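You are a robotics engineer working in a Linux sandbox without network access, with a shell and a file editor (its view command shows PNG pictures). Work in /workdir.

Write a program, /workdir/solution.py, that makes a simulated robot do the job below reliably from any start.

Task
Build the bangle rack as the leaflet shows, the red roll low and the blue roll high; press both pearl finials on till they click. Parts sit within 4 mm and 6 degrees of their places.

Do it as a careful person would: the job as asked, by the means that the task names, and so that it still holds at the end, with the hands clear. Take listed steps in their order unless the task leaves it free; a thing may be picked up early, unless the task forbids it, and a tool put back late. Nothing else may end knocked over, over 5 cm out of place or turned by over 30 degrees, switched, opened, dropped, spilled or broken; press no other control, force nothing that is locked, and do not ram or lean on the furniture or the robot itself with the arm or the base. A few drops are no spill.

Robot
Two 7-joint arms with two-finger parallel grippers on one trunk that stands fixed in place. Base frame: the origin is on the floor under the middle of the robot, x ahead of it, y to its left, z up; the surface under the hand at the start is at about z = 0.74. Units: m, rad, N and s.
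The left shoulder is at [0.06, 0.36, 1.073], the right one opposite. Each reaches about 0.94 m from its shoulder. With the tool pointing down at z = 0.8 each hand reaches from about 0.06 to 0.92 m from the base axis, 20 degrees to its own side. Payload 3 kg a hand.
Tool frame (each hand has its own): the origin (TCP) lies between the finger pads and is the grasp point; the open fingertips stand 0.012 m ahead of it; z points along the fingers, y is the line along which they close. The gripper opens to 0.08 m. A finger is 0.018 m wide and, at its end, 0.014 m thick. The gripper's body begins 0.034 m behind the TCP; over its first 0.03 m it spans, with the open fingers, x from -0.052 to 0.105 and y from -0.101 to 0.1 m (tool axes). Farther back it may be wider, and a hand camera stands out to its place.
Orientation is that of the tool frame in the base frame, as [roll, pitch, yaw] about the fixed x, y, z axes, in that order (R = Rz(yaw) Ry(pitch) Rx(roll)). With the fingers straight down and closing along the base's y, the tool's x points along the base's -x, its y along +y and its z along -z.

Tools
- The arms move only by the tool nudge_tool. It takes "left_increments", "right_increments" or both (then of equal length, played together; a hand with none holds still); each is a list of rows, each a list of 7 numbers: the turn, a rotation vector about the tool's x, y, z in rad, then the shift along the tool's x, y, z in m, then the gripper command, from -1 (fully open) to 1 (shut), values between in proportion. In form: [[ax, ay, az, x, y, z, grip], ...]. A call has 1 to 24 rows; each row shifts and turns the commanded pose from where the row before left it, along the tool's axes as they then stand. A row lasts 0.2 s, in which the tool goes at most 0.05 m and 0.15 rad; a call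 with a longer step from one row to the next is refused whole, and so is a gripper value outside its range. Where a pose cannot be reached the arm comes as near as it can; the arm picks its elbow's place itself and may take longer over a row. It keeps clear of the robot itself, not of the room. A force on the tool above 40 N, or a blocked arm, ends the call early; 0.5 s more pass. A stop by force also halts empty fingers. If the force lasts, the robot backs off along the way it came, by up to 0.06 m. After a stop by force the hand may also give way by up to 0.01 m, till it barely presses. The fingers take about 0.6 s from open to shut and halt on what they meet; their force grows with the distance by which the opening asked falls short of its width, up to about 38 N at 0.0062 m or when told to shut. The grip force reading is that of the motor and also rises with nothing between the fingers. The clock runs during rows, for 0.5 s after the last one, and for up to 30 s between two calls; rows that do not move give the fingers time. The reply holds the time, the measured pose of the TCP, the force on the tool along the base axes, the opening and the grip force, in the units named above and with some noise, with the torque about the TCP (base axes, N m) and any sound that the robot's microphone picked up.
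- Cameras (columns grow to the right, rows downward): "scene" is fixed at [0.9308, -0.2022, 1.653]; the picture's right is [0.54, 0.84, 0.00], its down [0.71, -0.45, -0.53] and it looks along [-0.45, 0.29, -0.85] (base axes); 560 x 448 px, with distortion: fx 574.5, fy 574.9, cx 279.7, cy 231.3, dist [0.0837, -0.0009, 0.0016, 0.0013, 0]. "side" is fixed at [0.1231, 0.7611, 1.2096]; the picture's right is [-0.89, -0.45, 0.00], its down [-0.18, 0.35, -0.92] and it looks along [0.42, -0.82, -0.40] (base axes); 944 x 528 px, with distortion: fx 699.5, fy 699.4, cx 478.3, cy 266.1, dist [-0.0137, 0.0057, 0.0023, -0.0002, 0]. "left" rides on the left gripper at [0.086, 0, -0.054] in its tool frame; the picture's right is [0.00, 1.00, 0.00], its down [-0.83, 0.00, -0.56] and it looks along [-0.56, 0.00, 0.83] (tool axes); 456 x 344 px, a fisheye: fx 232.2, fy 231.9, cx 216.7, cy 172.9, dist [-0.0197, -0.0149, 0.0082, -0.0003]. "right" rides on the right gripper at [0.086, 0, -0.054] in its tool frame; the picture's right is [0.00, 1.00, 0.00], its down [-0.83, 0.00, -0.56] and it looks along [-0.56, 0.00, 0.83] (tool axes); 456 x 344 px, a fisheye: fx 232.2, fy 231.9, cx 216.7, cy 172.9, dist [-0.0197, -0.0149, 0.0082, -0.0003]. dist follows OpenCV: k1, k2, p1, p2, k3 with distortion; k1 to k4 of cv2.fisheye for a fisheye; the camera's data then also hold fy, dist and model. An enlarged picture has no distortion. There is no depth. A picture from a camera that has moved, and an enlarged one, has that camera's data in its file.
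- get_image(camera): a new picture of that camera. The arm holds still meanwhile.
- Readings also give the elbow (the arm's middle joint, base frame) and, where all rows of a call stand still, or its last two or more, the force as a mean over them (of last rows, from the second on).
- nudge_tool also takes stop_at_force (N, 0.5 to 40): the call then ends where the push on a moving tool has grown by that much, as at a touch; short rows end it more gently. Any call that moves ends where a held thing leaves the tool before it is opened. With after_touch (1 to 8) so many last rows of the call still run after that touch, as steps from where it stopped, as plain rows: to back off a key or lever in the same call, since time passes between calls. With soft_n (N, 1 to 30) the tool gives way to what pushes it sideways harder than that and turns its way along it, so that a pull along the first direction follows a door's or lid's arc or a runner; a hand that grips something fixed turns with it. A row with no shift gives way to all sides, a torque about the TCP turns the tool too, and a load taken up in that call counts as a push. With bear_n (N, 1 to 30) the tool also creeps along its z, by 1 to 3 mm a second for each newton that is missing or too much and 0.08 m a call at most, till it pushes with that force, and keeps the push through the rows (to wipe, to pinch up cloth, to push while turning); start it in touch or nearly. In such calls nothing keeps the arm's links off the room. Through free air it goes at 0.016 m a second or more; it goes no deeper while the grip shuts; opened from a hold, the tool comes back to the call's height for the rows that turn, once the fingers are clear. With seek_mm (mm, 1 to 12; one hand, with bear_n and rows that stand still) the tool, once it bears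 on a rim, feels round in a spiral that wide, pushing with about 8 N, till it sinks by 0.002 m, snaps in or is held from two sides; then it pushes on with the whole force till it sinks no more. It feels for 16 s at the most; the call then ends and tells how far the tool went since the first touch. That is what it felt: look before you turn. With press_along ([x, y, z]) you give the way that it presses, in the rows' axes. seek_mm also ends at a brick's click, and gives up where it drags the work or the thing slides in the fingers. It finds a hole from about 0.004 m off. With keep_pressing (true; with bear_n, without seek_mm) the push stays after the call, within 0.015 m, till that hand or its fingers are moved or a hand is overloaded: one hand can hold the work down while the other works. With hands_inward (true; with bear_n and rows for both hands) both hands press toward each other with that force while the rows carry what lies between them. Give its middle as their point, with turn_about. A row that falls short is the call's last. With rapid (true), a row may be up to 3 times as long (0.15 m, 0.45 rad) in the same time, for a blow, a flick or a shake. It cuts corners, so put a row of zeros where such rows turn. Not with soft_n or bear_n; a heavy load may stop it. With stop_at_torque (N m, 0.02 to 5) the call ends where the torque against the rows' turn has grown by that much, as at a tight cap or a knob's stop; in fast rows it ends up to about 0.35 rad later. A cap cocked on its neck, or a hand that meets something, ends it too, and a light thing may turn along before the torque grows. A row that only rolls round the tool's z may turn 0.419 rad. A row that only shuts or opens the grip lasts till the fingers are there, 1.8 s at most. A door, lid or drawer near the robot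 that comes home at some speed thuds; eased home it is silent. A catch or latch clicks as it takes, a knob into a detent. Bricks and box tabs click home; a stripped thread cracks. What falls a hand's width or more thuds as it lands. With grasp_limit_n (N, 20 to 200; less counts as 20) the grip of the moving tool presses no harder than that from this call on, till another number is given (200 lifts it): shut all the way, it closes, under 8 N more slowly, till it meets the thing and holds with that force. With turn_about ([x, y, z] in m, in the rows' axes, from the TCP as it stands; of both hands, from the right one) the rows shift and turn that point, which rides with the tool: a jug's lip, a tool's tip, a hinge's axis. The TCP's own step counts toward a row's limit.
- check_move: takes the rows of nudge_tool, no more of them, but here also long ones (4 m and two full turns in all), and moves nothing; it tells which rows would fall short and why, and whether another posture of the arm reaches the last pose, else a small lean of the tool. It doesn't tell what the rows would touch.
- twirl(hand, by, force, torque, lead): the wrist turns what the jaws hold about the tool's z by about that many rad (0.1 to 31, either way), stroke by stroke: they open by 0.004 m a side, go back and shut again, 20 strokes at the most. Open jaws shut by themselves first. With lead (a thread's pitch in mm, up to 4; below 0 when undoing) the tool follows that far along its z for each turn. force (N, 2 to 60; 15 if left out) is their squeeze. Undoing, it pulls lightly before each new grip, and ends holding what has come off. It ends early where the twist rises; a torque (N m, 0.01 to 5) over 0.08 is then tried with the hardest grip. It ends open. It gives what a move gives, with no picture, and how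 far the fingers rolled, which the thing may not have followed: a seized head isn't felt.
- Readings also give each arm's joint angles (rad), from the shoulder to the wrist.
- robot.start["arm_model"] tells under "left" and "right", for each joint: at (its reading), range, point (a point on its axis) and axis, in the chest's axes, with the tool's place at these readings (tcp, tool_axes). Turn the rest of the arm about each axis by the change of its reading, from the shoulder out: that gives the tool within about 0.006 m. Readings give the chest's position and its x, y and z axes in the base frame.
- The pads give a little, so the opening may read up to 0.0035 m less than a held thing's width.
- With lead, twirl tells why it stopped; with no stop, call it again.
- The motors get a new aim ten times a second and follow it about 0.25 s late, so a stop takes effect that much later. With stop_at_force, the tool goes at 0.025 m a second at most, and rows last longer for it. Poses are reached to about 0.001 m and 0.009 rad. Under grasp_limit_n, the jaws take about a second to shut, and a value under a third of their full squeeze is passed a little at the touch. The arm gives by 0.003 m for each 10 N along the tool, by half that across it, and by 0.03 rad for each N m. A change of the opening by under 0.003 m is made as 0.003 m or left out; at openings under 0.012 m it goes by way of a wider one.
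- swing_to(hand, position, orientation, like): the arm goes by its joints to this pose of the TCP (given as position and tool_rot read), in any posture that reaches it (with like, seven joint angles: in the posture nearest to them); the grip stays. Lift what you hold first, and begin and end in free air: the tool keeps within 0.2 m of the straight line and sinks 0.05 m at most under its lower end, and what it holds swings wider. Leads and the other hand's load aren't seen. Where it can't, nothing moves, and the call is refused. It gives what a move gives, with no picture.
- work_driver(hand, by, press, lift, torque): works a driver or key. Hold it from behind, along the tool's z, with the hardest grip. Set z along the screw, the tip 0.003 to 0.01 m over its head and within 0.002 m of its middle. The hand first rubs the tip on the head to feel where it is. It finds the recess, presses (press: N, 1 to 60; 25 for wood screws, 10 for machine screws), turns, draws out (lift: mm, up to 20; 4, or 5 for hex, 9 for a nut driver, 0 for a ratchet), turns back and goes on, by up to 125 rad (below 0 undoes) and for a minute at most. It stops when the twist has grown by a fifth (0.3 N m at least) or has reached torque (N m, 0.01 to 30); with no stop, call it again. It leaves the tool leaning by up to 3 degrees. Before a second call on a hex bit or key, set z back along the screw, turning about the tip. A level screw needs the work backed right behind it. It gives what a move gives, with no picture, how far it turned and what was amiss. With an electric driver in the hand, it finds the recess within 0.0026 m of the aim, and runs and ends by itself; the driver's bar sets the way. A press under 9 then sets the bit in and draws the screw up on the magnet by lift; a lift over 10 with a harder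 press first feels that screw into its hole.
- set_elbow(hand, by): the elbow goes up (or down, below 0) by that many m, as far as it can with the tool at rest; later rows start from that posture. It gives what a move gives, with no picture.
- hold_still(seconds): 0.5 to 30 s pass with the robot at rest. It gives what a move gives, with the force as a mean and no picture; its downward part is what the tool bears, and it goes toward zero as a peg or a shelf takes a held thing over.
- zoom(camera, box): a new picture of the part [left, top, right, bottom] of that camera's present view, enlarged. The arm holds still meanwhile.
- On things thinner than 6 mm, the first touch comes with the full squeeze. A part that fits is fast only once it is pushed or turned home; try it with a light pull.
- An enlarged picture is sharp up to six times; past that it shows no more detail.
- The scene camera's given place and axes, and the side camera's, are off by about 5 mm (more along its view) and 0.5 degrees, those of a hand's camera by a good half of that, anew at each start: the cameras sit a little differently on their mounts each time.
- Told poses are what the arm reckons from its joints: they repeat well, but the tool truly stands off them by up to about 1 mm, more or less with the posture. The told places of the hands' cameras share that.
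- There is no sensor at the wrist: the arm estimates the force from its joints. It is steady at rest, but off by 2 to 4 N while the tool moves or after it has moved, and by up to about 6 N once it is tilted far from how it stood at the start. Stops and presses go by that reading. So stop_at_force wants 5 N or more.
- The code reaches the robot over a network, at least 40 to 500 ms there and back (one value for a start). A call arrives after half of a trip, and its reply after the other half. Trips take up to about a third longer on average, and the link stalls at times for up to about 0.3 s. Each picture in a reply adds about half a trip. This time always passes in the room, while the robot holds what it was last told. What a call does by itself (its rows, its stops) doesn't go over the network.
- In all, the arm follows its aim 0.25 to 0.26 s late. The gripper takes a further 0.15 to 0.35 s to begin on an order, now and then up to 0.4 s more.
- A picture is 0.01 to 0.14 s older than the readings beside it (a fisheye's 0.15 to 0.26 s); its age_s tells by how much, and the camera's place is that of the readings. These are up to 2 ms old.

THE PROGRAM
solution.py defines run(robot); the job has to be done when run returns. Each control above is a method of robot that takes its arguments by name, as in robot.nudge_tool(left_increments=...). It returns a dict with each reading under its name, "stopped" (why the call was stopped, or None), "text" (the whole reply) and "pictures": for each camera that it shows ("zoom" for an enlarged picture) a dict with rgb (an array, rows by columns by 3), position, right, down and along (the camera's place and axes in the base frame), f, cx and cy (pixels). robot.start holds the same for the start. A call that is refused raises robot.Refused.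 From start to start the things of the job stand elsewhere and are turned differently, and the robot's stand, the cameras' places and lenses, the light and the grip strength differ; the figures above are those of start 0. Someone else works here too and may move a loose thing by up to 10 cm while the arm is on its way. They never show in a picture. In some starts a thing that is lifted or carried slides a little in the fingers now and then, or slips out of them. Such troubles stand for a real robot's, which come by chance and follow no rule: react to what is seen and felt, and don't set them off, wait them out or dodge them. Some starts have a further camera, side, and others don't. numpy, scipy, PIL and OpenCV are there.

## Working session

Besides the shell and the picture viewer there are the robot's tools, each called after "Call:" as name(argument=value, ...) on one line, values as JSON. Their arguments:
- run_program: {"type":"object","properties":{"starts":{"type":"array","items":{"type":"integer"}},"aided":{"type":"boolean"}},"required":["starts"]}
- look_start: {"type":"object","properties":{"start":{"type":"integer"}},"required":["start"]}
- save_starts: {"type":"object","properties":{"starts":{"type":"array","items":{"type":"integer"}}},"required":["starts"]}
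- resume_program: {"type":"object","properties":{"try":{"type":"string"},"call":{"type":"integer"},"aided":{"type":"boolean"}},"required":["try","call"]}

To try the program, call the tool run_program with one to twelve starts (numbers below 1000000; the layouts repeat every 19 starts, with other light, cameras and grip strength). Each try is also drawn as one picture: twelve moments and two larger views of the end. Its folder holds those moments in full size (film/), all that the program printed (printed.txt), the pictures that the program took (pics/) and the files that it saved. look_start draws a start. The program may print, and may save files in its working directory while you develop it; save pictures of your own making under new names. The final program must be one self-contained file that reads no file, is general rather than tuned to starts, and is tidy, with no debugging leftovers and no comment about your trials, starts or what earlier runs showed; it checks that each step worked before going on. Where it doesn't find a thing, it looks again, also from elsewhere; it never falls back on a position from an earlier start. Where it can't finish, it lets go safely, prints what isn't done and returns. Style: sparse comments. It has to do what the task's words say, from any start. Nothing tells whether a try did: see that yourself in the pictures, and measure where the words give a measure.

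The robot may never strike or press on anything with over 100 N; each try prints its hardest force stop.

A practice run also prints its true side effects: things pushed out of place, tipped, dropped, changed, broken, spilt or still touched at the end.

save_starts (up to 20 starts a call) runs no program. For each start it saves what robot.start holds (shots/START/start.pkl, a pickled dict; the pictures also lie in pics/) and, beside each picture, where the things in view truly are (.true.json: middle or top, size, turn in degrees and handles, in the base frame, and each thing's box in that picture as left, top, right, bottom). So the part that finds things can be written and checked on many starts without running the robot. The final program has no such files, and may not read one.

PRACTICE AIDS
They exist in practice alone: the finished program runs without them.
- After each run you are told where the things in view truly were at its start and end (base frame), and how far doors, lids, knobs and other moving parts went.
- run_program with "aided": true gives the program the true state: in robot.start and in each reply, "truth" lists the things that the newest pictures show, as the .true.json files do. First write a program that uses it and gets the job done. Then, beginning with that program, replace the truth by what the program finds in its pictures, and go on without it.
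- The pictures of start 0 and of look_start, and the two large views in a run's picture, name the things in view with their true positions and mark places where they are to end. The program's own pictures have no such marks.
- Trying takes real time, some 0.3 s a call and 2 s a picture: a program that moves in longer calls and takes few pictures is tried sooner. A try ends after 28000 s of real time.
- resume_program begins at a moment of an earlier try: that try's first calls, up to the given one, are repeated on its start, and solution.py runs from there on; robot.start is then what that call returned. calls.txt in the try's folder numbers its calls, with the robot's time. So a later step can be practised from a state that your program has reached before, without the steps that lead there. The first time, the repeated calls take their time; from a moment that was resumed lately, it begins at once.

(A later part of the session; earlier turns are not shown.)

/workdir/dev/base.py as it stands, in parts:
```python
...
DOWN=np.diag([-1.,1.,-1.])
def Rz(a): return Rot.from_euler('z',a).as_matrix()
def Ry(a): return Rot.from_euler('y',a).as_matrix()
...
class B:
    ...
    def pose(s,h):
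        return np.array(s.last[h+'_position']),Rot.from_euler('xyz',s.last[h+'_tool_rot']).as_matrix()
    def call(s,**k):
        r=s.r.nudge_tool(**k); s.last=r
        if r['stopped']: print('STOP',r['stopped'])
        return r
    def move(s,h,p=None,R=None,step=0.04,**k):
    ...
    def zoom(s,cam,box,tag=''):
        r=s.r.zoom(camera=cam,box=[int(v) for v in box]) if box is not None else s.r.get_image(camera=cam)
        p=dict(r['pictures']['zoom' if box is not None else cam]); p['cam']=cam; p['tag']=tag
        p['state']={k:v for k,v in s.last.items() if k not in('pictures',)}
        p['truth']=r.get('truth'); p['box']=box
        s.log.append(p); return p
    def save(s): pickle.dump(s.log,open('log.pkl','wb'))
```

```bash
cd /workdir/runs/004_start0; cut -c1-260 printed.txt | head -60; ls . pics; cd pics; python3 -c "
import cv2,glob,numpy as np
f=sorted(x for x in glob.glob('*.png') if not x.startswith('000')); print(f)
im=[cv2.imread(x) for x in f]
print([i.shape for i in im])
s=[i for i in im if i.shape[0]==344][1:]
while len(s)<8: s.append(np.zeros_like(s[0]))
cv2.imwrite('/workdir/dev/v.png',np.vstack([np.hstack(s[:4]),np.hstack(s[4:8])]))
"
```

```text
move right [ 0.45 -0.45  1.05] err [ 1.   0.7 -0.2] [-0.6  0.  -0.4] F [-0.3, 0.3, -0.2] w 0.08 0.0 t 2.6 []
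move left [0.52 0.04 0.95] err [-0.1 -0.5 -0.7] [1.6 0.  0.6] F [0.8, 1.8, -1.5] w 0.08 0.1 t 4.5 []
t: 4.5
left_position: [0.5199, 0.0395, 0.9493]
left_tool_rot: [3.14, 0.0, -3.141]
left_contact_force: [0.8, 1.8, -1.5]
left_wrist_torque: [-0.15, 0.0, -0.03]
left_width: 0.08
left_gripper_force: 0.1
left_joint angles: [0.375, 0.199, 0.237, 2.155, -0.066, 0.796, 0.654]
left_elbow: [0.1841, 0.29, 1.3669]
right_position: [0.4508, -0.4491, 1.05]
right_tool_rot: [-3.141, 0.0, -3.142]
right_contact_force: [-0.7, 0.0, -0.5]
right_wrist_torque: [0.03, -0.16, -0.03]
right_width: 0.08
right_gripper_force: 0.1
right_joint angles: [-0.066, -0.429, -0.152, 2.566, -0.075, 1.002, -0.164]
right_elbow: [0.0021, -0.3688, 1.394]
left joints allow a turn about the tool's z of: [4.887, -1.396]
chest position: [-0.0002, 0.0001, 1.073]
chest axes: [[1.0, 0.0, 0.0002], [0.0, 1.0, -0.0002], [-0.0002, 0.0002, 1.0]]
taken dict_keys(['stopped', 'text', 'taken', 'truth', 'pictures'])
move left [0.52 0.04 0.95] err [0.2 0.2 0.5] [-1.6  0.  -0.6] F [1.8, 0.7, -1.5] w 0.08 0.0 t 6.2 []
move left [0.52 0.04 0.95] err [0.2 0.2 0.4] [-1.6  0.  -0.6] F [1.7, 0.6, -1.5] w 0.08 0.0 t 7.1 []
move left [0.52 0.04 0.95] err [0.4 0.4 0.7] [ 2.   1.6 -0.2] F [2.2, 0.2, -1.4] w 0.08 0.0 t 10.4 []
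move left [0.52 0.04 0.95] err [ 0.1  0.  -0.9] [-0.  -5.6 -3.2] F [0.2, 0.1, -2.8] w 0.08 0.1 t 11.3 []
move left [0.58 0.1  0.95] err [-0.4  0.1  0. ] [4.  3.6 3.8] F [-0.4, 0.6, -0.9] w 0.08 0.2 t 13.3 []
grip left 0.02 0.0203 0.1 15.6
{'stopped': None, 'text': 'left hand would fall short: row 3 (row 3: the arm is stretched; short by 0.016 m and 0.0 rad; no clear posture reaches the last pose from here; it does with the tool turned by [0.524, 0.07, 0.0] rad about the base axes)', 'left hand 
.:
calls.txt
film
film.png
log.pkl
pics
printed.txt
solution.py

pics:
000_left.json
000_left.png
000_right.json
000_right.png
000_scene.json
000_scene.png
000_side.json
000_side.png
003_left.json
003_left.png
004_left.json
004_left.png
005_zoom.json
005_zoom.png
012_left.json
012_left.png
013_zoom.json
013_zoom.png
015_left.json
015_left.png
016_zoom.json
016_zoom.png
019_left.json
019_left.png
020_zoom.json
020_zoom.png
['003_left.png', '004_left.png', '005_zoom.png', '012_left.png', '013_zoom.png', '015_left.png', '016_zoom.png', '019_left.png', '020_zoom.png']
[(344, 456, 3), (344, 456, 3), (456, 456, 3), (344, 456, 3), (523, 944, 3), (344, 456, 3), (456, 456, 3), (344, 456, 3), (456, 456, 3)]
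```

View /workdir/dev/v.png

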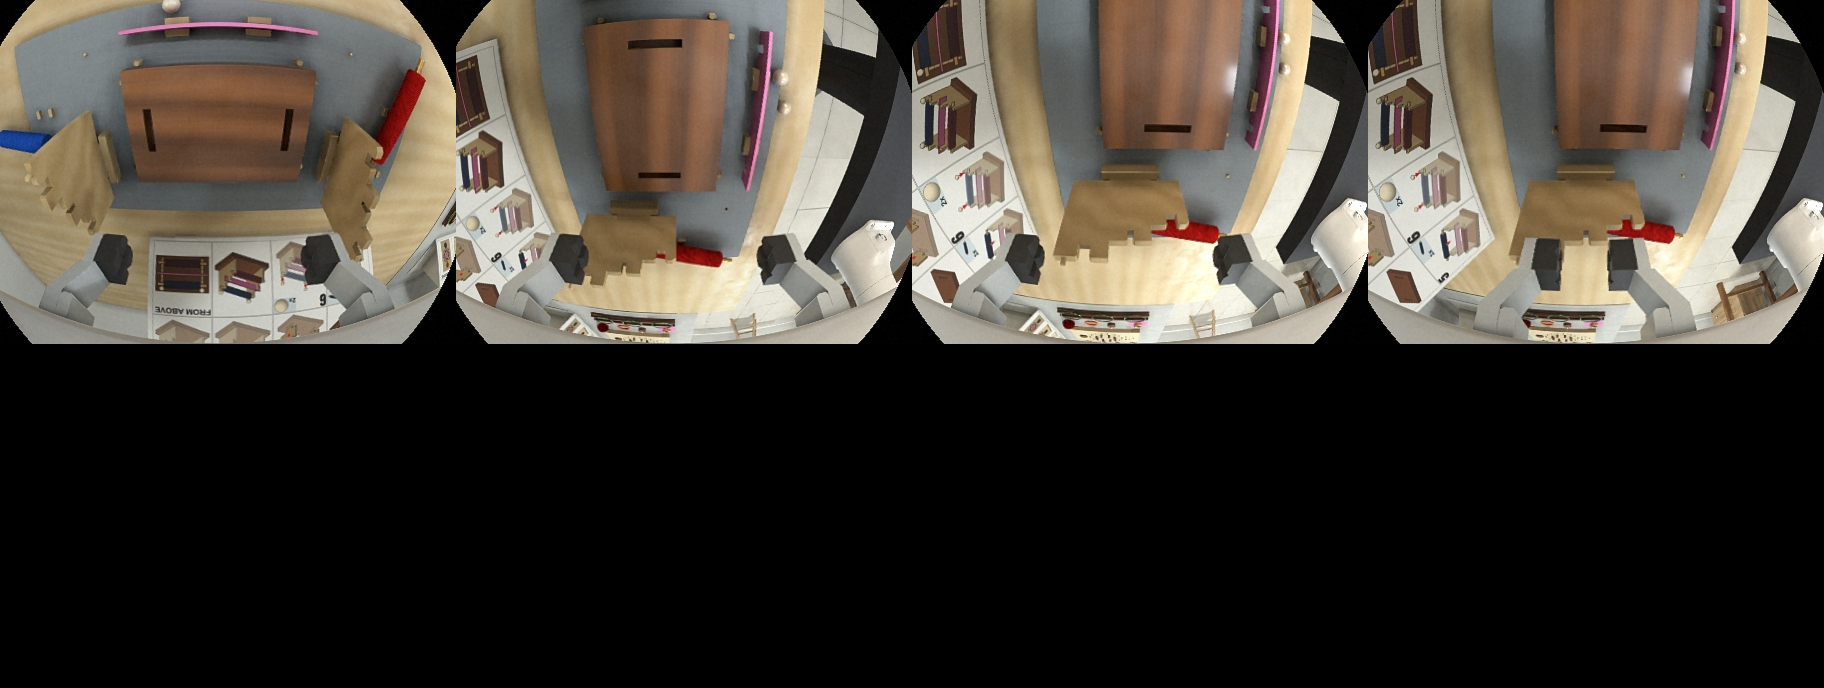

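```bash
cd /workdir/runs/004_start0/pics; cat 004_left.json; echo; cat 005_zoom.json; echo; cat 016_zoom.json; echo; cat 020_zoom.json; python3 -c "
import cv2,glob,numpy as np
im=[cv2.imread(x) for x in ['005_zoom.png','016_zoom.png','020_zoom.png']]
cv2.imwrite('/workdir/dev/v.png',np.hstack(im))
"
```

```text
{"position": [0.4331, 0.04, 1.003], "right": [0.0004, 1.0, 0.0009], "down": [0.8269, -0.0008, 0.5624], "along": [0.5624, 0.0005, -0.8269], "f": 232.2, "cx": 216.7, "cy": 172.9, "fy": 231.9, "dist": [-0.0197, -0.0149, 0.0082, -0.0003], "model": "fisheye", "age_s": 0.16}
{"position": [0.4331, 0.0401, 1.0031], "right": [0.0003, 1.0, 0.0008], "down": [0.8269, -0.0007, 0.5624], "along": [0.5624, 0.0005, -0.8269], "f": 398.1, "cx": 224.5, "cy": 294.4, "age_s": 0.182}
{"position": [0.5787, 0.0137, 1.0029], "right": [-1.0, -0.0043, 0.0038], "down": [-0.0014, 0.8237, 0.5671], "along": [-0.0055, 0.5671, -0.8237], "f": 194.5, "cx": 219.7, "cy": 316.9, "age_s": 0.18}
{"position": [0.5787, 0.0137, 1.003], "right": [-1.0, -0.0042, 0.0037], "down": [-0.0014, 0.8237, 0.5671], "along": [-0.0054, 0.5671, -0.8237], "f": 777.8, "cx": 214.6, "cy": -41.4, "age_s": 0.18}
```

View /workdir/dev/v.png

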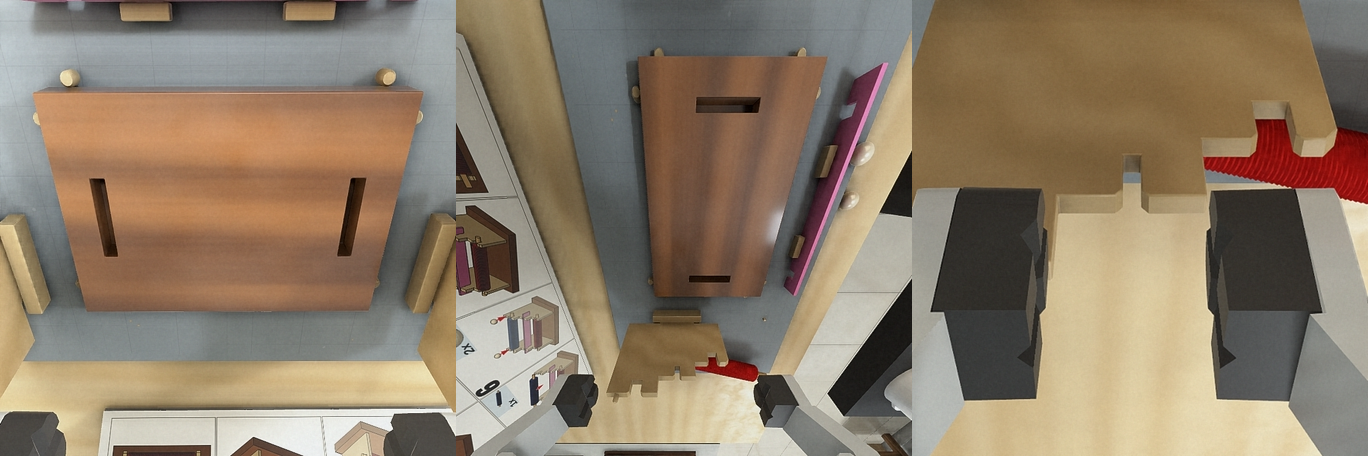

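View /workdir/runs/004_start0/pics/013_zoom.png

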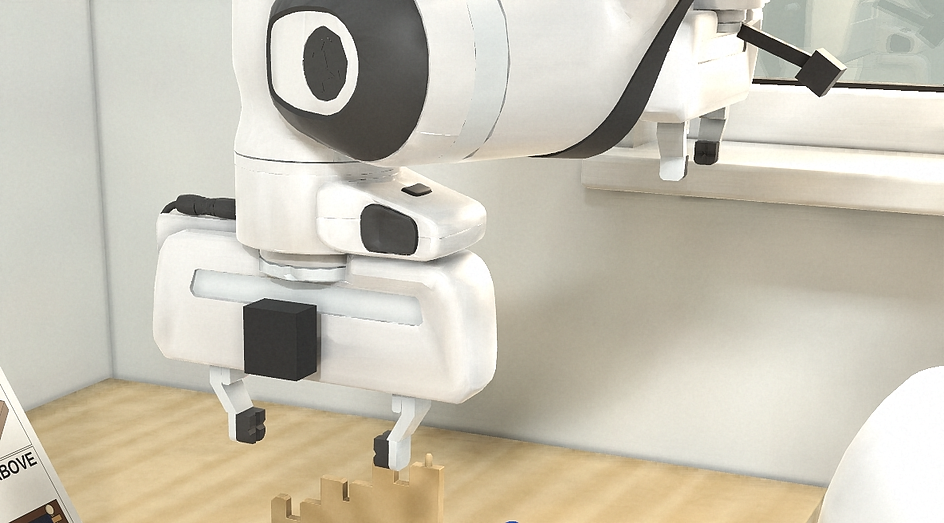

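```bash
cd /workdir; cat > dev/cam.py <<'E'
import numpy as np, cv2, json, pickle
from scipy.spatial.transform import Rotation as Rot
def load(path):
    d=json.load(open(path.replace('.png','.json'))); d={k:(np.array(v) if isinstance(v,list) else v) for k,v in d.items()}
    d['rgb']=cv2.imread(path)[:,:,::-1].copy(); return d
def proj(p,X,corr=None):
    R=np.array([p['right'],p['down'],p['along']]); u,_,v=np.linalg.svd(R); R=u@v
    c=(np.asarray(X)-p['position'])@R.T
    if corr is not None: c=(c-corr[:3])@Rot.from_rotvec(corr[3:]).as_matrix()
    x,y=c[...,0]/c[...,2],c[...,1]/c[...,2]
    m=p.get('model')
    if m=='fisheye':
        r=np.hypot(c[...,0],c[...,1])+1e-12; th=np.arctan2(r,c[...,2]); k=p['dist']
        d=th*(1+k[0]*th**2+k[1]*th**4+k[2]*th**6+k[3]*th**8); x,y=c[...,0]/r*d,c[...,1]/r*d
    elif m=='radial':
        k=p['dist']; r2=x*x+y*y; g=1+k[0]*r2+k[1]*r2**2+k[4]*r2**3
        x,y=x*g+2*k[2]*x*y+k[3]*(r2+2*x*x),y*g+k[2]*(r2+2*y*y)+2*k[3]*x*y
    return np.stack([p['f']*x+p['cx'],p.get('fy',p['f'])*y+p['cy']],-1)
def rect(p,o,u,v,ur,vr,res,corr=None,grid=0.01):
    a=np.arange(ur[0],ur[1],res); b=np.arange(vr[1],vr[0],-res)
    A,Bb=np.meshgrid(a,b); X=np.array(o)+A[...,None]*np.array(u)+Bb[...,None]*np.array(v)
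    q=proj(p,X,corr).astype(np.float32)
    im=cv2.remap(p['rgb'],q[...,0],q[...,1],cv2.INTER_CUBIC)[:,:,::-1].copy()
    if grid:
        for g in np.arange(np.ceil(ur[0]/grid),ur[1]/grid):
            x=int(round((g*grid-ur[0])/res)); im[::3,min(x,im.shape[1]-1)]=(255,0,0); cv2.putText(im,str(int(round(g*grid*1000))),(x+2,12),0,0.4,(255,255,255))
        for g in np.arange(np.ceil(vr[0]/grid),vr[1]/grid):
            y=int(round((vr[1]-g*grid)/res)); im[min(y,im.shape[0]-1),::3]=(255,0,0); cv2.putText(im,str(int(round(g*grid*1000))),(2,y-2),0,0.4,(255,255,255))
    return im
E
cat > dev/m1.py <<'E'
from cam import *
from scipy.optimize import least_squares
p=load('../runs/002_start0/pics/006_zoom.png')
X=np.array([[0.468,0.14,0.774],[0.608,-0.06,0.774],[0.468,0.14,0.752],[0.648,0.194,0.772],[0.518,0.194,0.772],[0.518,0.186,0.772]])
q=np.array([[801,412],[735,93],[802,469],[241,364],[574,464],[587,457]])
print(proj(p,X))
f=lambda c: np.r_[(proj(p,X,c)-q).ravel(),c[:3]/0.005,c[3:]/0.009]
r=least_squares(f,np.zeros(6)); print(r.x,r.fun.round(1))
cv2.imwrite('v.png',rect(p,[0.583,0.194,0.752],[1,0,0],[0,0,1],(-0.075,0.075),(0.07,0.15),0.000125,r.x))
E
cd dev; python3 m1.py
```

```text
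[[797.3112013  402.22852557]
 [729.67311493  83.25864842]
 [798.13725752 461.65444893]
 [236.02806082 353.14766829]
 [570.00560741 451.5409183 ]
 [584.23726236 438.97119848]]
[ 0.00428414 -0.00401855 -0.00025866 -0.00069442 -0.00580078  0.00478557] [-0.2  1.3 -0.4 -0.8  0.1  3.6 -0.1  2.1 -0.3 -0.2  0.9 -5.9  0.9 -0.8
 -0.1 -0.1 -0.6  0.5]
```

View /workdir/dev/v.png

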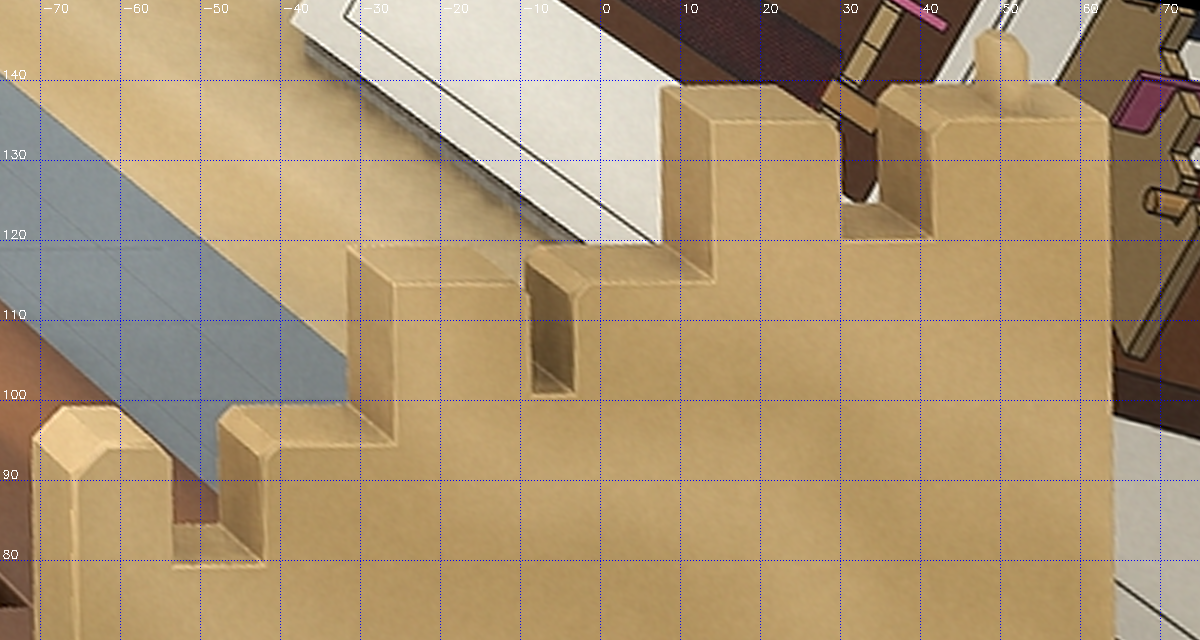

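```bash
cd /workdir; cat > dev/e2.py <<'E'
def show(b,h,tag,ref):
    p,R=b.pose(h); print(tag,b.last['t'],np.round((p-ref)*1e3,1),np.round(Rot.from_matrix(R@DOWN.T).as_rotvec()*1e3,1),b.last[h+'_contact_force'])
def still(b,s=0.5):
    b.last=b.r.hold_still(seconds=s)
def run(robot):
    b=B(robot)
    b.move('right',[0.45,-0.45,1.05],DOWN)
    ref=np.array([0.52,0.04,0.95])
    b.move('left',ref,DOWN)
    for i in range(4): still(b); show(b,'left','still',ref)
    for i in range(3): b.call(left_increments=[[0,0,0,0,0,0,-1]]); show(b,'left','zero',ref)
    for i in range(8): b.call(left_increments=[[0,0,0,0,0.0003,0,-1]]); show(b,'left','+y0.3',ref)
    for i in range(8): b.call(left_increments=[[0,0,0,0,-0.0003,0,-1]]); show(b,'left','-y0.3',ref)
    for i in range(6): b.call(left_increments=[[0,0,0,-0.0005,0,0,-1]]); show(b,'left','+x0.5',ref)
    for i in range(6): b.call(left_increments=[[0,0,0,0.0005,0,0,-1]]); show(b,'left','-x0.5',ref)
    for i in range(6): b.call(left_increments=[[0.002,0,0,0,0,0,-1]]); show(b,'left','rx',ref)
    for i in range(6): b.call(left_increments=[[-0.002,0,0,0,0,0,-1]]); show(b,'left','-rx',ref)
    for i in range(4): b.call(left_increments=[[0,0,0,0,0,0.005,-1]]); show(b,'left','down5',ref)
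    for i in range(4): b.call(left_increments=[[0,0,0,0,0,-0.005,-1]]); show(b,'left','up5',ref)
    def look(p,R,pts,fs):
        b.move('left',p,R); still(b,0.7)
        v=b.zoom('left',None)
        for X,h in zip(pts,fs):
            q=proj(v,np.array(X)); print(q)
            b.zoom('left',[max(0,q[0]-h),max(0,q[1]-h),min(456,q[0]+h),min(344,q[1]+h)])
    P=[0.538,0.04,0.774];SL=[0.538,0.115,0.774];SR=[0.538,-0.035,0.774];EL=[0.583,0.19,0.83];ER=[0.573,-0.11,0.83];RL=[0.428,0.04,0.77]
    look([0.52,0.04,0.97],DOWN,[P,SL,SR],[100,40,40])
    look([0.58,0.14,0.97],Rz(np.pi/2)@DOWN,[P,SL,EL,[0.6,0.19,0.87],[0.56,0.19,0.86]],[100,35,90,45,45])
    look([0.58,-0.06,0.97],Rz(-np.pi/2)@DOWN,[P,SR,ER],[100,35,90])
    look([0.45,0.04,0.96],Rz(-np.pi+0.01)@DOWN,[P,RL,[0.428,0.115,0.77],[0.428,-0.035,0.77]],[100,100,35,35])
    look([0.50,0.04,0.96],Rz(-np.pi/2)@DOWN,[P],[100])
    look([0.50,0.04,0.96],Ry(-0.4)@DOWN,[P,EL,ER],[100,70,70])
    look([0.55,0.06,0.93],Rz(np.pi/2)@Ry(-0.35)@DOWN,[P,EL],[100,70])
    b.save()
E
cat dev/base.py dev/cam.py dev/e2.py > solution.py
```

```text
(no output)
```

Call:
run_program(starts=[0])

```text
start 0: the program ran to its end; ended at 93 s after 99 calls; force stops 0; side effects: none; picture: runs/005_start0/film.png
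truly, at the start (base frame, m): rack end middle [0.583, 0.19, 0.822], turned -90.0 degrees; rack end middle [0.573, -0.11, 0.822], turned 90.0 degrees; tie rail middle [0.428, 0.04, 0.766], turned -90.0 degrees; bangle roll middle [0.508, 0.275, 0.771], turned -15.0 degrees; bangle roll middle [0.541, -0.255, 0.765], turned -95.0 degrees; pearl finial middle [0.387, 0.033, 0.748], turned 174.0 degrees; pearl finial middle [0.403, -0.006, 0.76], turned -99.0 degrees; rack plinth middle [0.538, 0.04, 0.763], turned -90.0 degrees; grey work board middle [0.538, 0.04, 0.755], turned -90.0 degrees; bangle rack leaflet middle [0.843, 0.131, 0.873], turned -89.0 degrees
truly, at the end (base frame, m): rack end middle [0.583, 0.19, 0.822], turned -90.0 degrees; rack end middle [0.573, -0.11, 0.822], turned 90.0 degrees; tie rail middle [0.428, 0.04, 0.766], turned -90.0 degrees; bangle roll middle [0.508, 0.275, 0.771], turned -15.0 degrees; bangle roll middle [0.541, -0.255, 0.765], turned -95.0 degrees; pearl finial middle [0.387, 0.033, 0.748], turned 174.0 degrees; pearl finial middle [0.403, -0.006, 0.76], turned -99.0 degrees; rack plinth middle [0.538, 0.04, 0.763], turned -90.0 degrees; grey work board middle [0.538, 0.04, 0.755], turned -90.0 degrees; bangle rack leaflet middle [0.843, 0.131, 0.873], turned -89.0 degrees

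rx 38.4 [ 0.   0.1 -0.4] [-1.6  0.  -0.6] [-1.0, -0.5, -0.2]
rx 39.2 [ 0.   0.1 -0.4] [-1.6  0.  -0.6] [-1.1, -0.6, -0.1]
rx 40.1 [ 0.   0.1 -0.4] [-1.6  0.  -0.6] [-0.9, -0.5, -0.2]
rx 41.0 [ 0.1 -0.1 -0.5] [-8.6 -2.  -1.6] [0.0, -0.4, -2.5]
rx 41.9 [ 0.   0.  -0.6] [-8.6 -2.  -1.6] [0.1, -0.2, -2.4]
-rx 42.8 [ 0.1  0.  -0.6] [-8.6 -2.  -1.6] [0.1, -0.1, -2.4]
-rx 43.6 [ 0.   0.  -0.6] [-8.6 -2.  -1.6] [0.1, -0.1, -2.4]
-rx 44.5 [ 0.1  0.  -0.6] [-8.6 -2.  -1.6] [0.1, 0.0, -2.4]
-rx 45.4 [ 0.   0.  -0.6] [-8.6 -2.  -1.6] [0.0, -0.1, -2.4]
-rx 46.3 [ 0.1  0.  -0.6] [-8.6 -2.  -1.6] [0.0, -0.1, -2.5]
-rx 47.2 [ 0.1 -0.2 -0.5] [ 3.6 -0.  -1.6] [-0.1, -0.4, -0.4]
down5 48.1 [-0.2 -0.2 -4.6] [ 3.6 -0.  -1.6] [1.1, 1.0, -0.2]
down5 48.9 [  0.   -0.2 -10.5] [ 3.6  2.  -1.6] [2.2, 0.0, -2.6]
down5 49.8 [ -0.1  -0.3 -14.8] [ 3.6 -0.  -1.6] [1.6, 0.7, -1.5]
down5 50.7 [  0.2  -0.4 -20. ] [ 3.6 -0.  -1.6] [0.8, 0.6, -0.5]
up5 51.6 [  0.   -0.2 -15.1] [ 3.6 -0.  -1.6] [1.6, -0.1, -1.9]
up5 52.4 [-0.1  0.  -9.8] [ 3.6 -0.  -1.6] [0.6, -0.3, -1.3]
up5 53.3 [ 0.1 -0.1 -4.9] [ 3.6 -0.  -1.6] [1.0, -0.9, -0.7]
up5 54.2 [ 0.  -0.1 -0.2] [ 3.6 -0.  -1.6] [0.9, -0.9, -1.4]
move left [0.52 0.04 0.97] err [ 0.4  0.3 -0.1] [-5.6  1.   0.6] F [0.1, 0.2, -2.3] w 0.08 0.1 t 55.1 []
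[217.30332138 127.11410546]
[280.26045201 128.38192457]
[154.3627062  128.23419172]
move left [0.58 0.14 0.97] err [0.3 0.2 0. ] [-2.  -1.6  4.8] F [-0.7, 0.2, -0.1] w 0.08 0.1 t 60.5 []
[257.33244691  24.23816445]
[254.494564    90.71436752]
[212.98425994 176.11130626]
[193.13586992 202.01577291]
[237.61509433 194.92127648]
move left [ 0.58 -0.06  0.97] err [-0.2  0.1  0. ] [5.  0.6 0.2] F [-0.4, -1.5, 0.0] w 0.08 0.1 t 68.9 []
[177.13445359  25.5883779 ]
[179.41300053  92.0769696 ]
[210.53484619 177.63571278]
move left [0.45 0.04 0.96] err [ 1.3  0.7 -0.5] [-7.6 -0.1 -5. ] F [1.6, -0.8, -0.9] w 0.08 0.0 t 74.4 []
[216.95980721  33.80618823]
[215.94748523 131.39277952]
[151.92420608 132.05399369]
[279.82379786 132.96682464]
move left [0.5  0.04 0.96] err [-0.3 -0.1  0.1] [ 2.   5.6 -1.8] F [-1.8, 1.3, -0.1] w 0.08 0.0 t 80.3 []
[253.57408294 115.5249216 ]
move left [0.5  0.04 0.96] err [-0.8 -0.1  0.3] [ 1.5 -7.   9.2] F [-0.1, -0.2, -2.9] w 0.08 0.0 t 85.3 []
[215.35871307  81.81012298]
[345.98485951 153.15410338]
[ 80.64390544 147.55493605]
move left [0.55 0.06 0.93] err [ 0.3  0.2 -0.1] [-1.   1.5 -2.7] F [0.9, 1.4, -0.8] w 0.08 0.0 t 91.0 []
[230.13035459  52.3882559 ]
[186.28342702 205.17306827]
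```

```bash
cd /workdir; head -42 runs/005_start0/printed.txt
```

```text
move right [ 0.45 -0.45  1.05] err [ 1.   0.7 -0.2] [-0.6  0.  -0.4] F [-0.3, 0.3, -0.2] w 0.08 0.0 t 2.6 []
move left [0.52 0.04 0.95] err [-0.1 -0.5 -0.7] [1.6 0.  0.6] F [0.8, 1.8, -1.5] w 0.08 0.1 t 4.5 []
still 5.7 [ 0.2  0.2 -0.3] [-1.6  0.  -1.6] [1.8, 1.0, -0.9]
still 6.8 [ 0.2  0.2 -0.3] [-1.6  0.  -1.6] [1.6, 1.1, -0.9]
still 8.0 [ 0.2  0.1 -0.3] [-1.6  0.  -1.6] [1.8, 1.1, -1.0]
still 9.2 [ 0.2  0.2 -0.3] [-1.6  0.  -1.6] [1.6, 1.0, -1.0]
zero 10.1 [ 0.2  0.1 -0.3] [-1.6  0.  -1.6] [1.8, 1.1, -0.9]
zero 11.0 [ 0.2  0.1 -0.3] [-1.6  0.  -1.6] [1.7, 1.0, -0.9]
zero 11.8 [ 0.2  0.2 -0.3] [-1.6  0.  -1.6] [1.8, 1.1, -1.0]
+y0.3 12.8 [ 0.2  0.2 -0.3] [-1.6  0.  -1.6] [1.7, 1.0, -0.9]
+y0.3 13.7 [ 0.2  0.1 -0.3] [-1.6  0.  -1.6] [1.7, 1.0, -0.9]
+y0.3 14.6 [ 0.2  0.2 -0.3] [-1.6  0.  -1.6] [1.7, 1.1, -0.9]
+y0.3 15.5 [-0.1  1.5 -0.6] [-1.6  0.  -0.6] [0.2, 1.7, -1.3]
+y0.3 16.4 [-0.1  1.3 -0.6] [-1.6  0.  -0.6] [0.2, 1.6, -1.4]
+y0.3 17.2 [-0.1  1.3 -0.6] [-1.6  0.  -0.6] [0.2, 1.6, -1.4]
+y0.3 18.1 [ 0.4  2.6 -0.4] [-1.6  0.  -0.6] [0.7, 1.0, -1.8]
+y0.3 19.0 [ 0.4  2.5 -0.4] [-1.6  0.  -0.6] [0.7, 1.0, -1.7]
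-y0.3 19.9 [ 0.4  2.5 -0.4] [-1.6  0.  -0.6] [0.7, 1.0, -1.6]
-y0.3 20.8 [ 0.4  2.5 -0.4] [-1.6  0.  -0.6] [0.8, 1.1, -1.8]
-y0.3 21.6 [ 0.2  1.5 -0.6] [-1.6  0.  -1.6] [0.2, 0.4, -3.3]
-y0.3 22.5 [ 0.2  1.6 -0.6] [-1.6  0.  -0.6] [0.0, 0.5, -3.3]
-y0.3 23.4 [ 0.2  1.6 -0.6] [-1.6  0.  -0.6] [0.1, 0.4, -3.3]
-y0.3 24.3 [ 0.   0.8 -0.2] [ 0.4 -0.  -1.6] [0.0, 0.9, -2.0]
-y0.3 25.2 [ 0.2  0.9 -0.2] [-1.6  0.  -0.6] [0.0, 0.8, -2.2]
-y0.3 26.1 [-0.4 -0.1 -0.5] [-1.6  0.  -1.6] [0.6, 1.7, -1.5]
+x0.5 26.9 [ 0.7 -0.4 -0.5] [-1.6  0.  -0.6] [-0.3, 1.0, -1.9]
+x0.5 27.8 [ 1.2  0.5 -0.6] [-1.6  0.  -0.6] [-0.2, 0.7, -0.8]
+x0.5 28.7 [ 1.1  0.4 -0.5] [-1.6  0.  -0.6] [-0.2, 0.6, -0.7]
+x0.5 29.6 [ 2.1 -0.1 -0.4] [-1.6  0.  -0.6] [0.2, 0.7, 0.2]
+x0.5 30.4 [ 2.   0.  -0.4] [-1.6  0.  -0.6] [0.2, 0.8, 0.2]
+x0.5 31.3 [ 3.6  0.1 -0.2] [-1.6  0.  -0.6] [-1.2, 0.6, -0.1]
-x0.5 32.2 [ 3.5  0.1 -0.3] [-1.6  0.  -0.6] [-1.0, 0.7, -0.1]
-x0.5 33.1 [ 2.  -0.3 -0.2] [-1.6  0.  -1.6] [-0.7, -0.2, -0.7]
-x0.5 34.0 [ 2.1 -0.2 -0.2] [-1.6  0.  -0.6] [-0.8, -0.3, -0.7]
-x0.5 34.9 [ 1.2  0.4 -0.5] [-1.6  0.  -0.6] [-0.8, 0.5, -1.0]
-x0.5 35.7 [ 1.3  0.3 -0.4] [-1.6  0.  -0.6] [-0.8, 0.3, -1.1]
-x0.5 36.6 [-0.1  0.1 -0.5] [-1.6  0.  -1.6] [-1.0, -0.6, -0.2]
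rx 37.5 [ 0.   0.1 -0.4] [-1.6  0.  -0.6] [-1.1, -0.5, -0.2]
rx 38.4 [ 0.   0.1 -0.4] [-1.6  0.  -0.6] [-1.0, -0.5, -0.2]
rx 39.2 [ 0.   0.1 -0.4] [-1.6  0.  -0.6] [-1.1, -0.6, -0.1]
rx 40.1 [ 0.   0.1 -0.4] [-1.6  0.  -0.6] [-0.9, -0.5, -0.2]
rx 41.0 [ 0.1 -0.1 -0.5] [-8.6 -2.  -1.6] [0.0, -0.4, -2.5]
```

```bash
cd /workdir/dev; python3 - <<'E'
from cam import *
L=pickle.load(open('../runs/005_start0/log.pkl','rb'))
z=[p for p in L if p['box'] is not None]
for i,p in enumerate(z): print(i,p['f'],p['cx'],p['cy'],p['rgb'].shape,np.round(p['box']))
im=[p['rgb'][:,:,::-1] for p in z]
sel=[1,4,6,7,10,12,13,17]
g=[im[i] for i in sel]
cv2.imwrite('v.png',np.vstack([np.hstack(g[:4]),np.hstack(g[4:8])]))
E
```

```text
0 412.6 226.9 341.6 (456, 456, 3) [117.  27. 317. 227.]
1 1123.6 -113.5 474.3 (456, 456, 3) [240.  88. 320. 168.]
2 1125.2 566.1 474.3 (456, 456, 3) [114.  88. 194. 168.]
3 354.4 119.3 473.9 (456, 456, 3) [157.   0. 357. 124.]
4 1215.1 4.0 710.8 (456, 456, 3) [219.  56. 289. 126.]
5 518.7 241.3 219.0 (456, 456, 3) [123.  86. 303. 266.]
6 1101.7 350.1 78.0 (456, 456, 3) [148. 157. 238. 247.]
7 1114.1 122.8 118.6 (456, 456, 3) [193. 150. 283. 240.]
8 355.1 334.8 473.0 (456, 456, 3) [ 77.   0. 277. 126.]
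9 1222.6 454.4 701.1 (456, 456, 3) [144.  57. 214. 127.]
10 517.4 246.9 216.0 (456, 456, 3) [121.  88. 301. 268.]
11 377.4 229.8 458.2 (456, 456, 3) [117.   0. 317. 134.]
12 417.2 232.4 332.8 (456, 456, 3) [116.  31. 316. 231.]
13 1290.4 627.7 481.1 (456, 456, 3) [117.  97. 187. 167.]
14 1305.3 -154.5 482.5 (456, 456, 3) [245.  98. 315. 168.]
15 378.3 130.8 376.0 (456, 456, 3) [154.  16. 354. 216.]
16 377.5 232.5 418.8 (456, 456, 3) [115.   0. 315. 182.]
17 435.3 -112.4 289.4 (456, 456, 3) [276.  83. 416. 223.]
18 398.7 574.4 305.2 (456, 456, 3) [ 11.  78. 151. 218.]
19 375.0 191.0 447.2 (456, 456, 3) [130.   0. 330. 152.]
20 660.3 333.8 117.1 (456, 456, 3) [116. 135. 256. 275.]
```

View /workdir/dev/v.png

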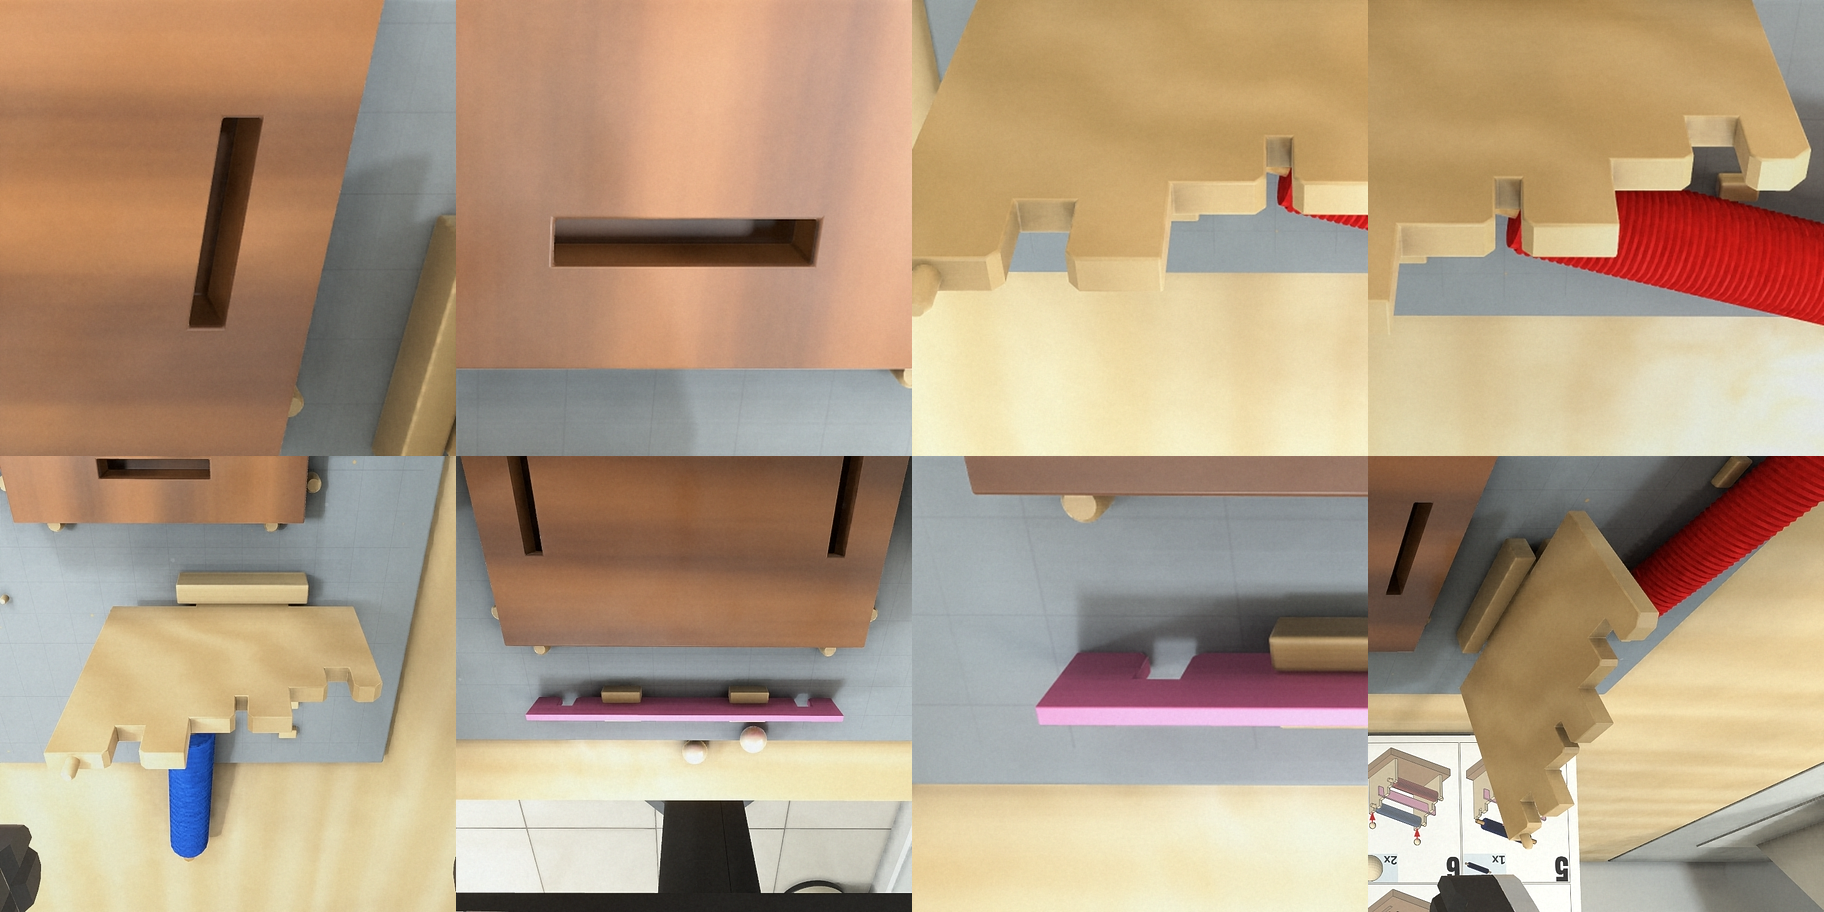

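```bash
cd /workdir/dev; cat > m2.py <<'E'
from cam import *
from scipy.optimize import least_squares
from scipy.ndimage import map_coordinates, gaussian_filter
L=pickle.load(open('../runs/005_start0/log.pkl','rb'))
V=[p for p in L if p['box'] is not None]
P0=dict(px=0,py=0,pz=0,pyaw=0,slx=0,sly=75,slw=4.3,sll=25.3,hx=70,hy=100,
  lx=0,ly=0,lz=0,lyaw=0,rx=0,ry=0,rz=0,ryaw=0,th=4,x0=-60,x1=70,z0=20,zl=94,zm=114,zh=134,s1=-20,s2=20,nl=-42,nh=42,nw=6,rw=2.5,bl=79,bm=100,bh=119,
  tx=0,ty=0,tz=0,tyaw=0,tl=95,tn=75,tw=4.5,td=14,tt=2,c0=0,c1=0,c2=0,c3=0,c4=0,c5=0,pp=0)
fixed={'hx','hy','pz','lx','lz'}
keys=[k for k in P0 if k not in fixed]
def prism(poly,t,use=None):
    poly=np.array(poly,float); E=[]
    n=len(poly); area=np.sum(poly[:,0]*np.roll(poly[:,1],-1)-poly[:,1]*np.roll(poly[:,0],-1))
    for i in range(n):
        a,b=poly[i],poly[(i+1)%n]; d=b-a; nn=np.sign(area)*np.array([d[1],0,-d[0]])/np.linalg.norm(d)
        for s in (1,-1): E.append(([a[0],s*t,a[1]],[b[0],s*t,b[1]],nn,[0,s,0]))
    return E
def model(P):
    g=type('g',(),P); out=[]
    def add(E,o,yaw,poly=None):
        R=Rot.from_euler('z',yaw).as_matrix()
        for a,b,n1,n2 in E: out.append([R@np.array(a)/1e3+o,R@np.array(b)/1e3+o,R@np.array(n1,float),R@np.array(n2,float)])
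    E=[]
    def rectE(cx,cy,hx,hy,z,sg):
        c=[(cx-hx,cy-hy),(cx+hx,cy-hy),(cx+hx,cy+hy),(cx-hx,cy+hy)];N=[(0,-1,0),(1,0,0),(0,1,0),(-1,0,0)]
        return [([*c[i],z],[*c[(i+1)%4],z],sg*np.array(N[i]),[0,0,1]) for i in range(4)]
    add(rectE(0,0,g.hx,g.hy,0,1)+rectE(g.slx,g.sly,g.sll,g.slw,0,-1)+rectE(g.slx,-g.sly,g.sll,g.slw,0,-1),np.array([538+g.px,40+g.py,774+g.pz])/1e3,g.pyaw/1e3)
    c=1.5
    poly=[(g.x0,g.z0),(g.x1,g.z0),(g.x1,g.zh),(g.nh+g.nw,g.zh),(g.nh+g.nw,g.bh),(g.nh-g.nw,g.bh),(g.nh-g.nw,g.zh),(g.s2,g.zh),(g.s2,g.zm),(g.rw,g.zm),(g.rw,g.bm),(-g.rw,g.bm),(-g.rw,g.zm),(g.s1,g.zm),(g.s1,g.zl),(g.nl+g.nw,g.zl),(g.nl+g.nw,g.bl),(g.nl-g.nw,g.bl),(g.nl-g.nw,g.zl),(g.x0,g.zl)]
    add(prism(poly,g.th),np.array([578+g.lx,190+g.ly,752+g.lz])/1e3,g.lyaw/1e3)
    add(prism(poly,g.th),np.array([578+g.rx,-110+g.ry,752+g.rz])/1e3,np.pi+g.ryaw/1e3)
    poly=[(-g.tl,0),(-g.tn-g.tw,0),(-g.tn-g.tw,g.td),(-g.tn+g.tw,g.td),(-g.tn+g.tw,0),(g.tn-g.tw,0),(g.tn-g.tw,g.td),(g.tn+g.tw,g.td),(g.tn+g.tw,0),(g.tl,0),(g.tl,28),(-g.tl,28)]
    add(prism(poly,g.tt),np.array([428+g.tx,40+g.ty,752+g.tz])/1e3,np.pi/2+g.tyaw/1e3)
    return np.array(out)
M=model(P0); ids=[];ts=[]
for i,e in enumerate(M):
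    l=np.linalg.norm(e[1]-e[0]); n=max(2,int(l/0.004)); m=min(0.3,0.0025/l)
    for t in np.linspace(m,1-m,n): ids.append(i); ts.append(t)
ids=np.array(ids);ts=np.array(ts)[:,None]
def pts(P):
    M=model(P)[ids]; return M[:,0]*(1-ts)+M[:,1]*ts,M
def cor(P): return np.array([P['c%d'%i] for i in range(6)])/1e3
def search(img,q,nrm,r):
    s=np.arange(-r-1,r+1.01,0.5); tan=nrm[:,::-1]*[1,-1]; acc=0
    for k in (-2,-1,0,1,2):
        xy=(q[:,None]+s[None,:,None]*nrm[:,None]+k*tan[:,None]).astype(np.float32)
        acc=acc+cv2.remap(img,xy[...,0],xy[...,1],cv2.INTER_LINEAR)
    g=np.linalg.norm(acc[:,2:]-acc[:,:-2],axis=2)/5; s=s[1:-1]
    k=np.argmax((g*np.exp(-0.5*(s/r)**2))[:,1:-1],1)+1; i=np.arange(len(q))
    a,b,c=g[i,k-1],g[i,k],g[i,k+1]; ok=(b>=a)&(b>=c)&(b>6)
    return s[k]+0.25*(a-c)/np.minimum(a-2*b+c,-1e-6),ok
P=dict(P0)
imgs=[cv2.GaussianBlur(p['rgb'].astype(np.float32),(0,0),0.8) for p in V]
for it,rm in enumerate((6,5,3,2,1.2,1,0.8,0.8)):
    X,M=pts(P); obs=[]
    for p,img in zip(V,imgs):
        C=p['position']; v=C-X
        vis=(np.sum(v*M[:,3],1)>0)|((np.sum(v*M[:,2],1)>0)&(M[:,2,2]>0.5))
        q=proj(p,X,cor(P))+P['pp']; t=proj(p,X+(M[:,1]-M[:,0])*0.001,cor(P))+P['pp']-q; t/=np.linalg.norm(t,axis=1)[:,None]; n=t[:,::-1]*[1,-1]
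        vis&=(q.min(1)>8)&(q.max(1)<447)&(-v@p['along']>0.03)
        i=np.nonzero(vis)[0]; sc=p['f']/np.median(-v[i]@p['along'])/1e3
        d,ok=search(img,q[i],n[i],max(1.5,rm*sc)); i=i[ok]
        obs.append((i,q[i]+d[ok,None]*n[i],n[i],sc))
    free=keys if it>1 else ['c%d'%i for i in range(6)]
    def f(x):
        Q=dict(P); Q.update(zip(free,x)); X,_=pts(Q)
        r=[np.sum((proj(p,X[i],cor(Q))+Q['pp']-q)*n,1)/sc/(0.2*rm) for p,(i,q,n,sc) in zip(V,obs)]
        return np.concatenate(r+[np.array([(Q[k]-P0[k])/5 for k in free])])
    r=least_squares(f,[P[k] for k in free],loss='cauchy',diff_step=None,max_nfev=12); P.update(zip(free,r.x))
    print(it,len(r.fun),np.median(abs(r.fun))*0.2*rm)
print({k:round(float(v),2) for k,v in P.items()})
o=0
for p,(i,q,n,sc) in zip(V,obs):
    print(len(i),round(float(np.median(abs(r.fun[o:o+len(i)]))*0.2*rm),2),end='; '); o+=len(i)
pickle.dump(P,open('P.pkl','wb'))
E
time python3 m2.py
```

```text
0 3579 1.4872414886602112
1 3646 1.286554764688291
2 3073 0.329421572283939
3 3356 0.1884788005602841
4 3132 0.12577670993303228
5 2914 0.0946606915087559
6 2814 0.07878263351511712
7 2816 0.07730900796992661
{'px': -1.99, 'py': 1.73, 'pz': 0.0, 'pyaw': 0.99, 'slx': 0.1, 'sly': 75.12, 'slw': 4.47, 'sll': 25.56, 'hx': 70.0, 'hy': 100.0, 'lx': 0.0, 'ly': 1.93, 'lz': 0.0, 'lyaw': -5.31, 'rx': -2.98, 'ry': 2.31, 'rz': 0.66, 'ryaw': 0.26, 'th': 4.07, 'x0': -62.05, 'x1': 67.74, 'z0': 16.42, 'zl': 93.02, 'zm': 113.16, 'zh': 133.2, 's1': -21.73, 's2': 18.44, 'nl': -44.01, 'nh': 40.31, 'nw': 5.64, 'rw': 4.2, 'bl': 77.84, 'bm': 99.96, 'bh': 118.26, 'tx': 0.37, 'ty': 1.69, 'tz': 1.53, 'tyaw': 2.25, 'tl': 94.47, 'tn': 74.04, 'tw': 4.08, 'td': 14.47, 'tt': -0.01, 'c0': 0.29, 'c1': 2.09, 'c2': 4.51, 'c3': -1.83, 'c4': -2.64, 'c5': 0.83, 'pp': -0.26}
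302 0.06; 50 0.07; 58 0.07; 194 0.07; 43 0.04; 181 0.08; 56 0.05; 60 0.06; 210 0.08; 47 0.11; 149 0.08; 249 0.06; 216 0.06; 69 0.03; 60 0.14; 289 0.11; 101 0.12; 28 0.19; 87 0.09; 193 0.1; 129 0.1; 
real	0m6.627s
user	0m11.760s
sys	0m0.152s
```

```bash
cd /workdir/dev; cat > m3.py <<'E'
from cam import *
L=pickle.load(open('../runs/005_start0/log.pkl','rb'))
V=[p for p in L if p['box'] is not None]
P=pickle.load(open('P.pkl','rb')); c=np.array([P['c%d'%i] for i in range(6)])/1e3
for p in V: p['cx']+=P['pp']; p['cy']+=P['pp']
o=[0.578-0.002,0.1919-0.004,0.752]
a=rect(V[6],o,[1,0,0],[0,0,1],(-0.01,0.075),(0.095,0.146),0.0001,c,0.005)
b=rect(V[7],o,[1,0,0],[0,0,1],(-0.065,0.02),(0.07,0.121),0.0001,c,0.005)
d=rect(V[13],[0.428-0.002+0.002,0.0417,0.752],[0,1,0],[0,0,1],(0.045,0.13),(-0.005,0.033),0.0001,c,0.005)
e=rect(V[4],[0.536,0.0417+0.075,0.774],[1,0,0],[0,1,0],(-0.0425,0.0425),(-0.019,0.019),0.0001,c,0.005)
h=min(a.shape[0],b.shape[0]); w=min(x.shape[1] for x in (a,b,d,e)); k=min(d.shape[0],e.shape[0])
cv2.imwrite('v.png',np.vstack([np.hstack([b[:h,:w],a[:h,:w]]),np.hstack([d[:k,:w],e[:k,:w]])]))
E
python3 m3.py
```

```text
(no output)
```

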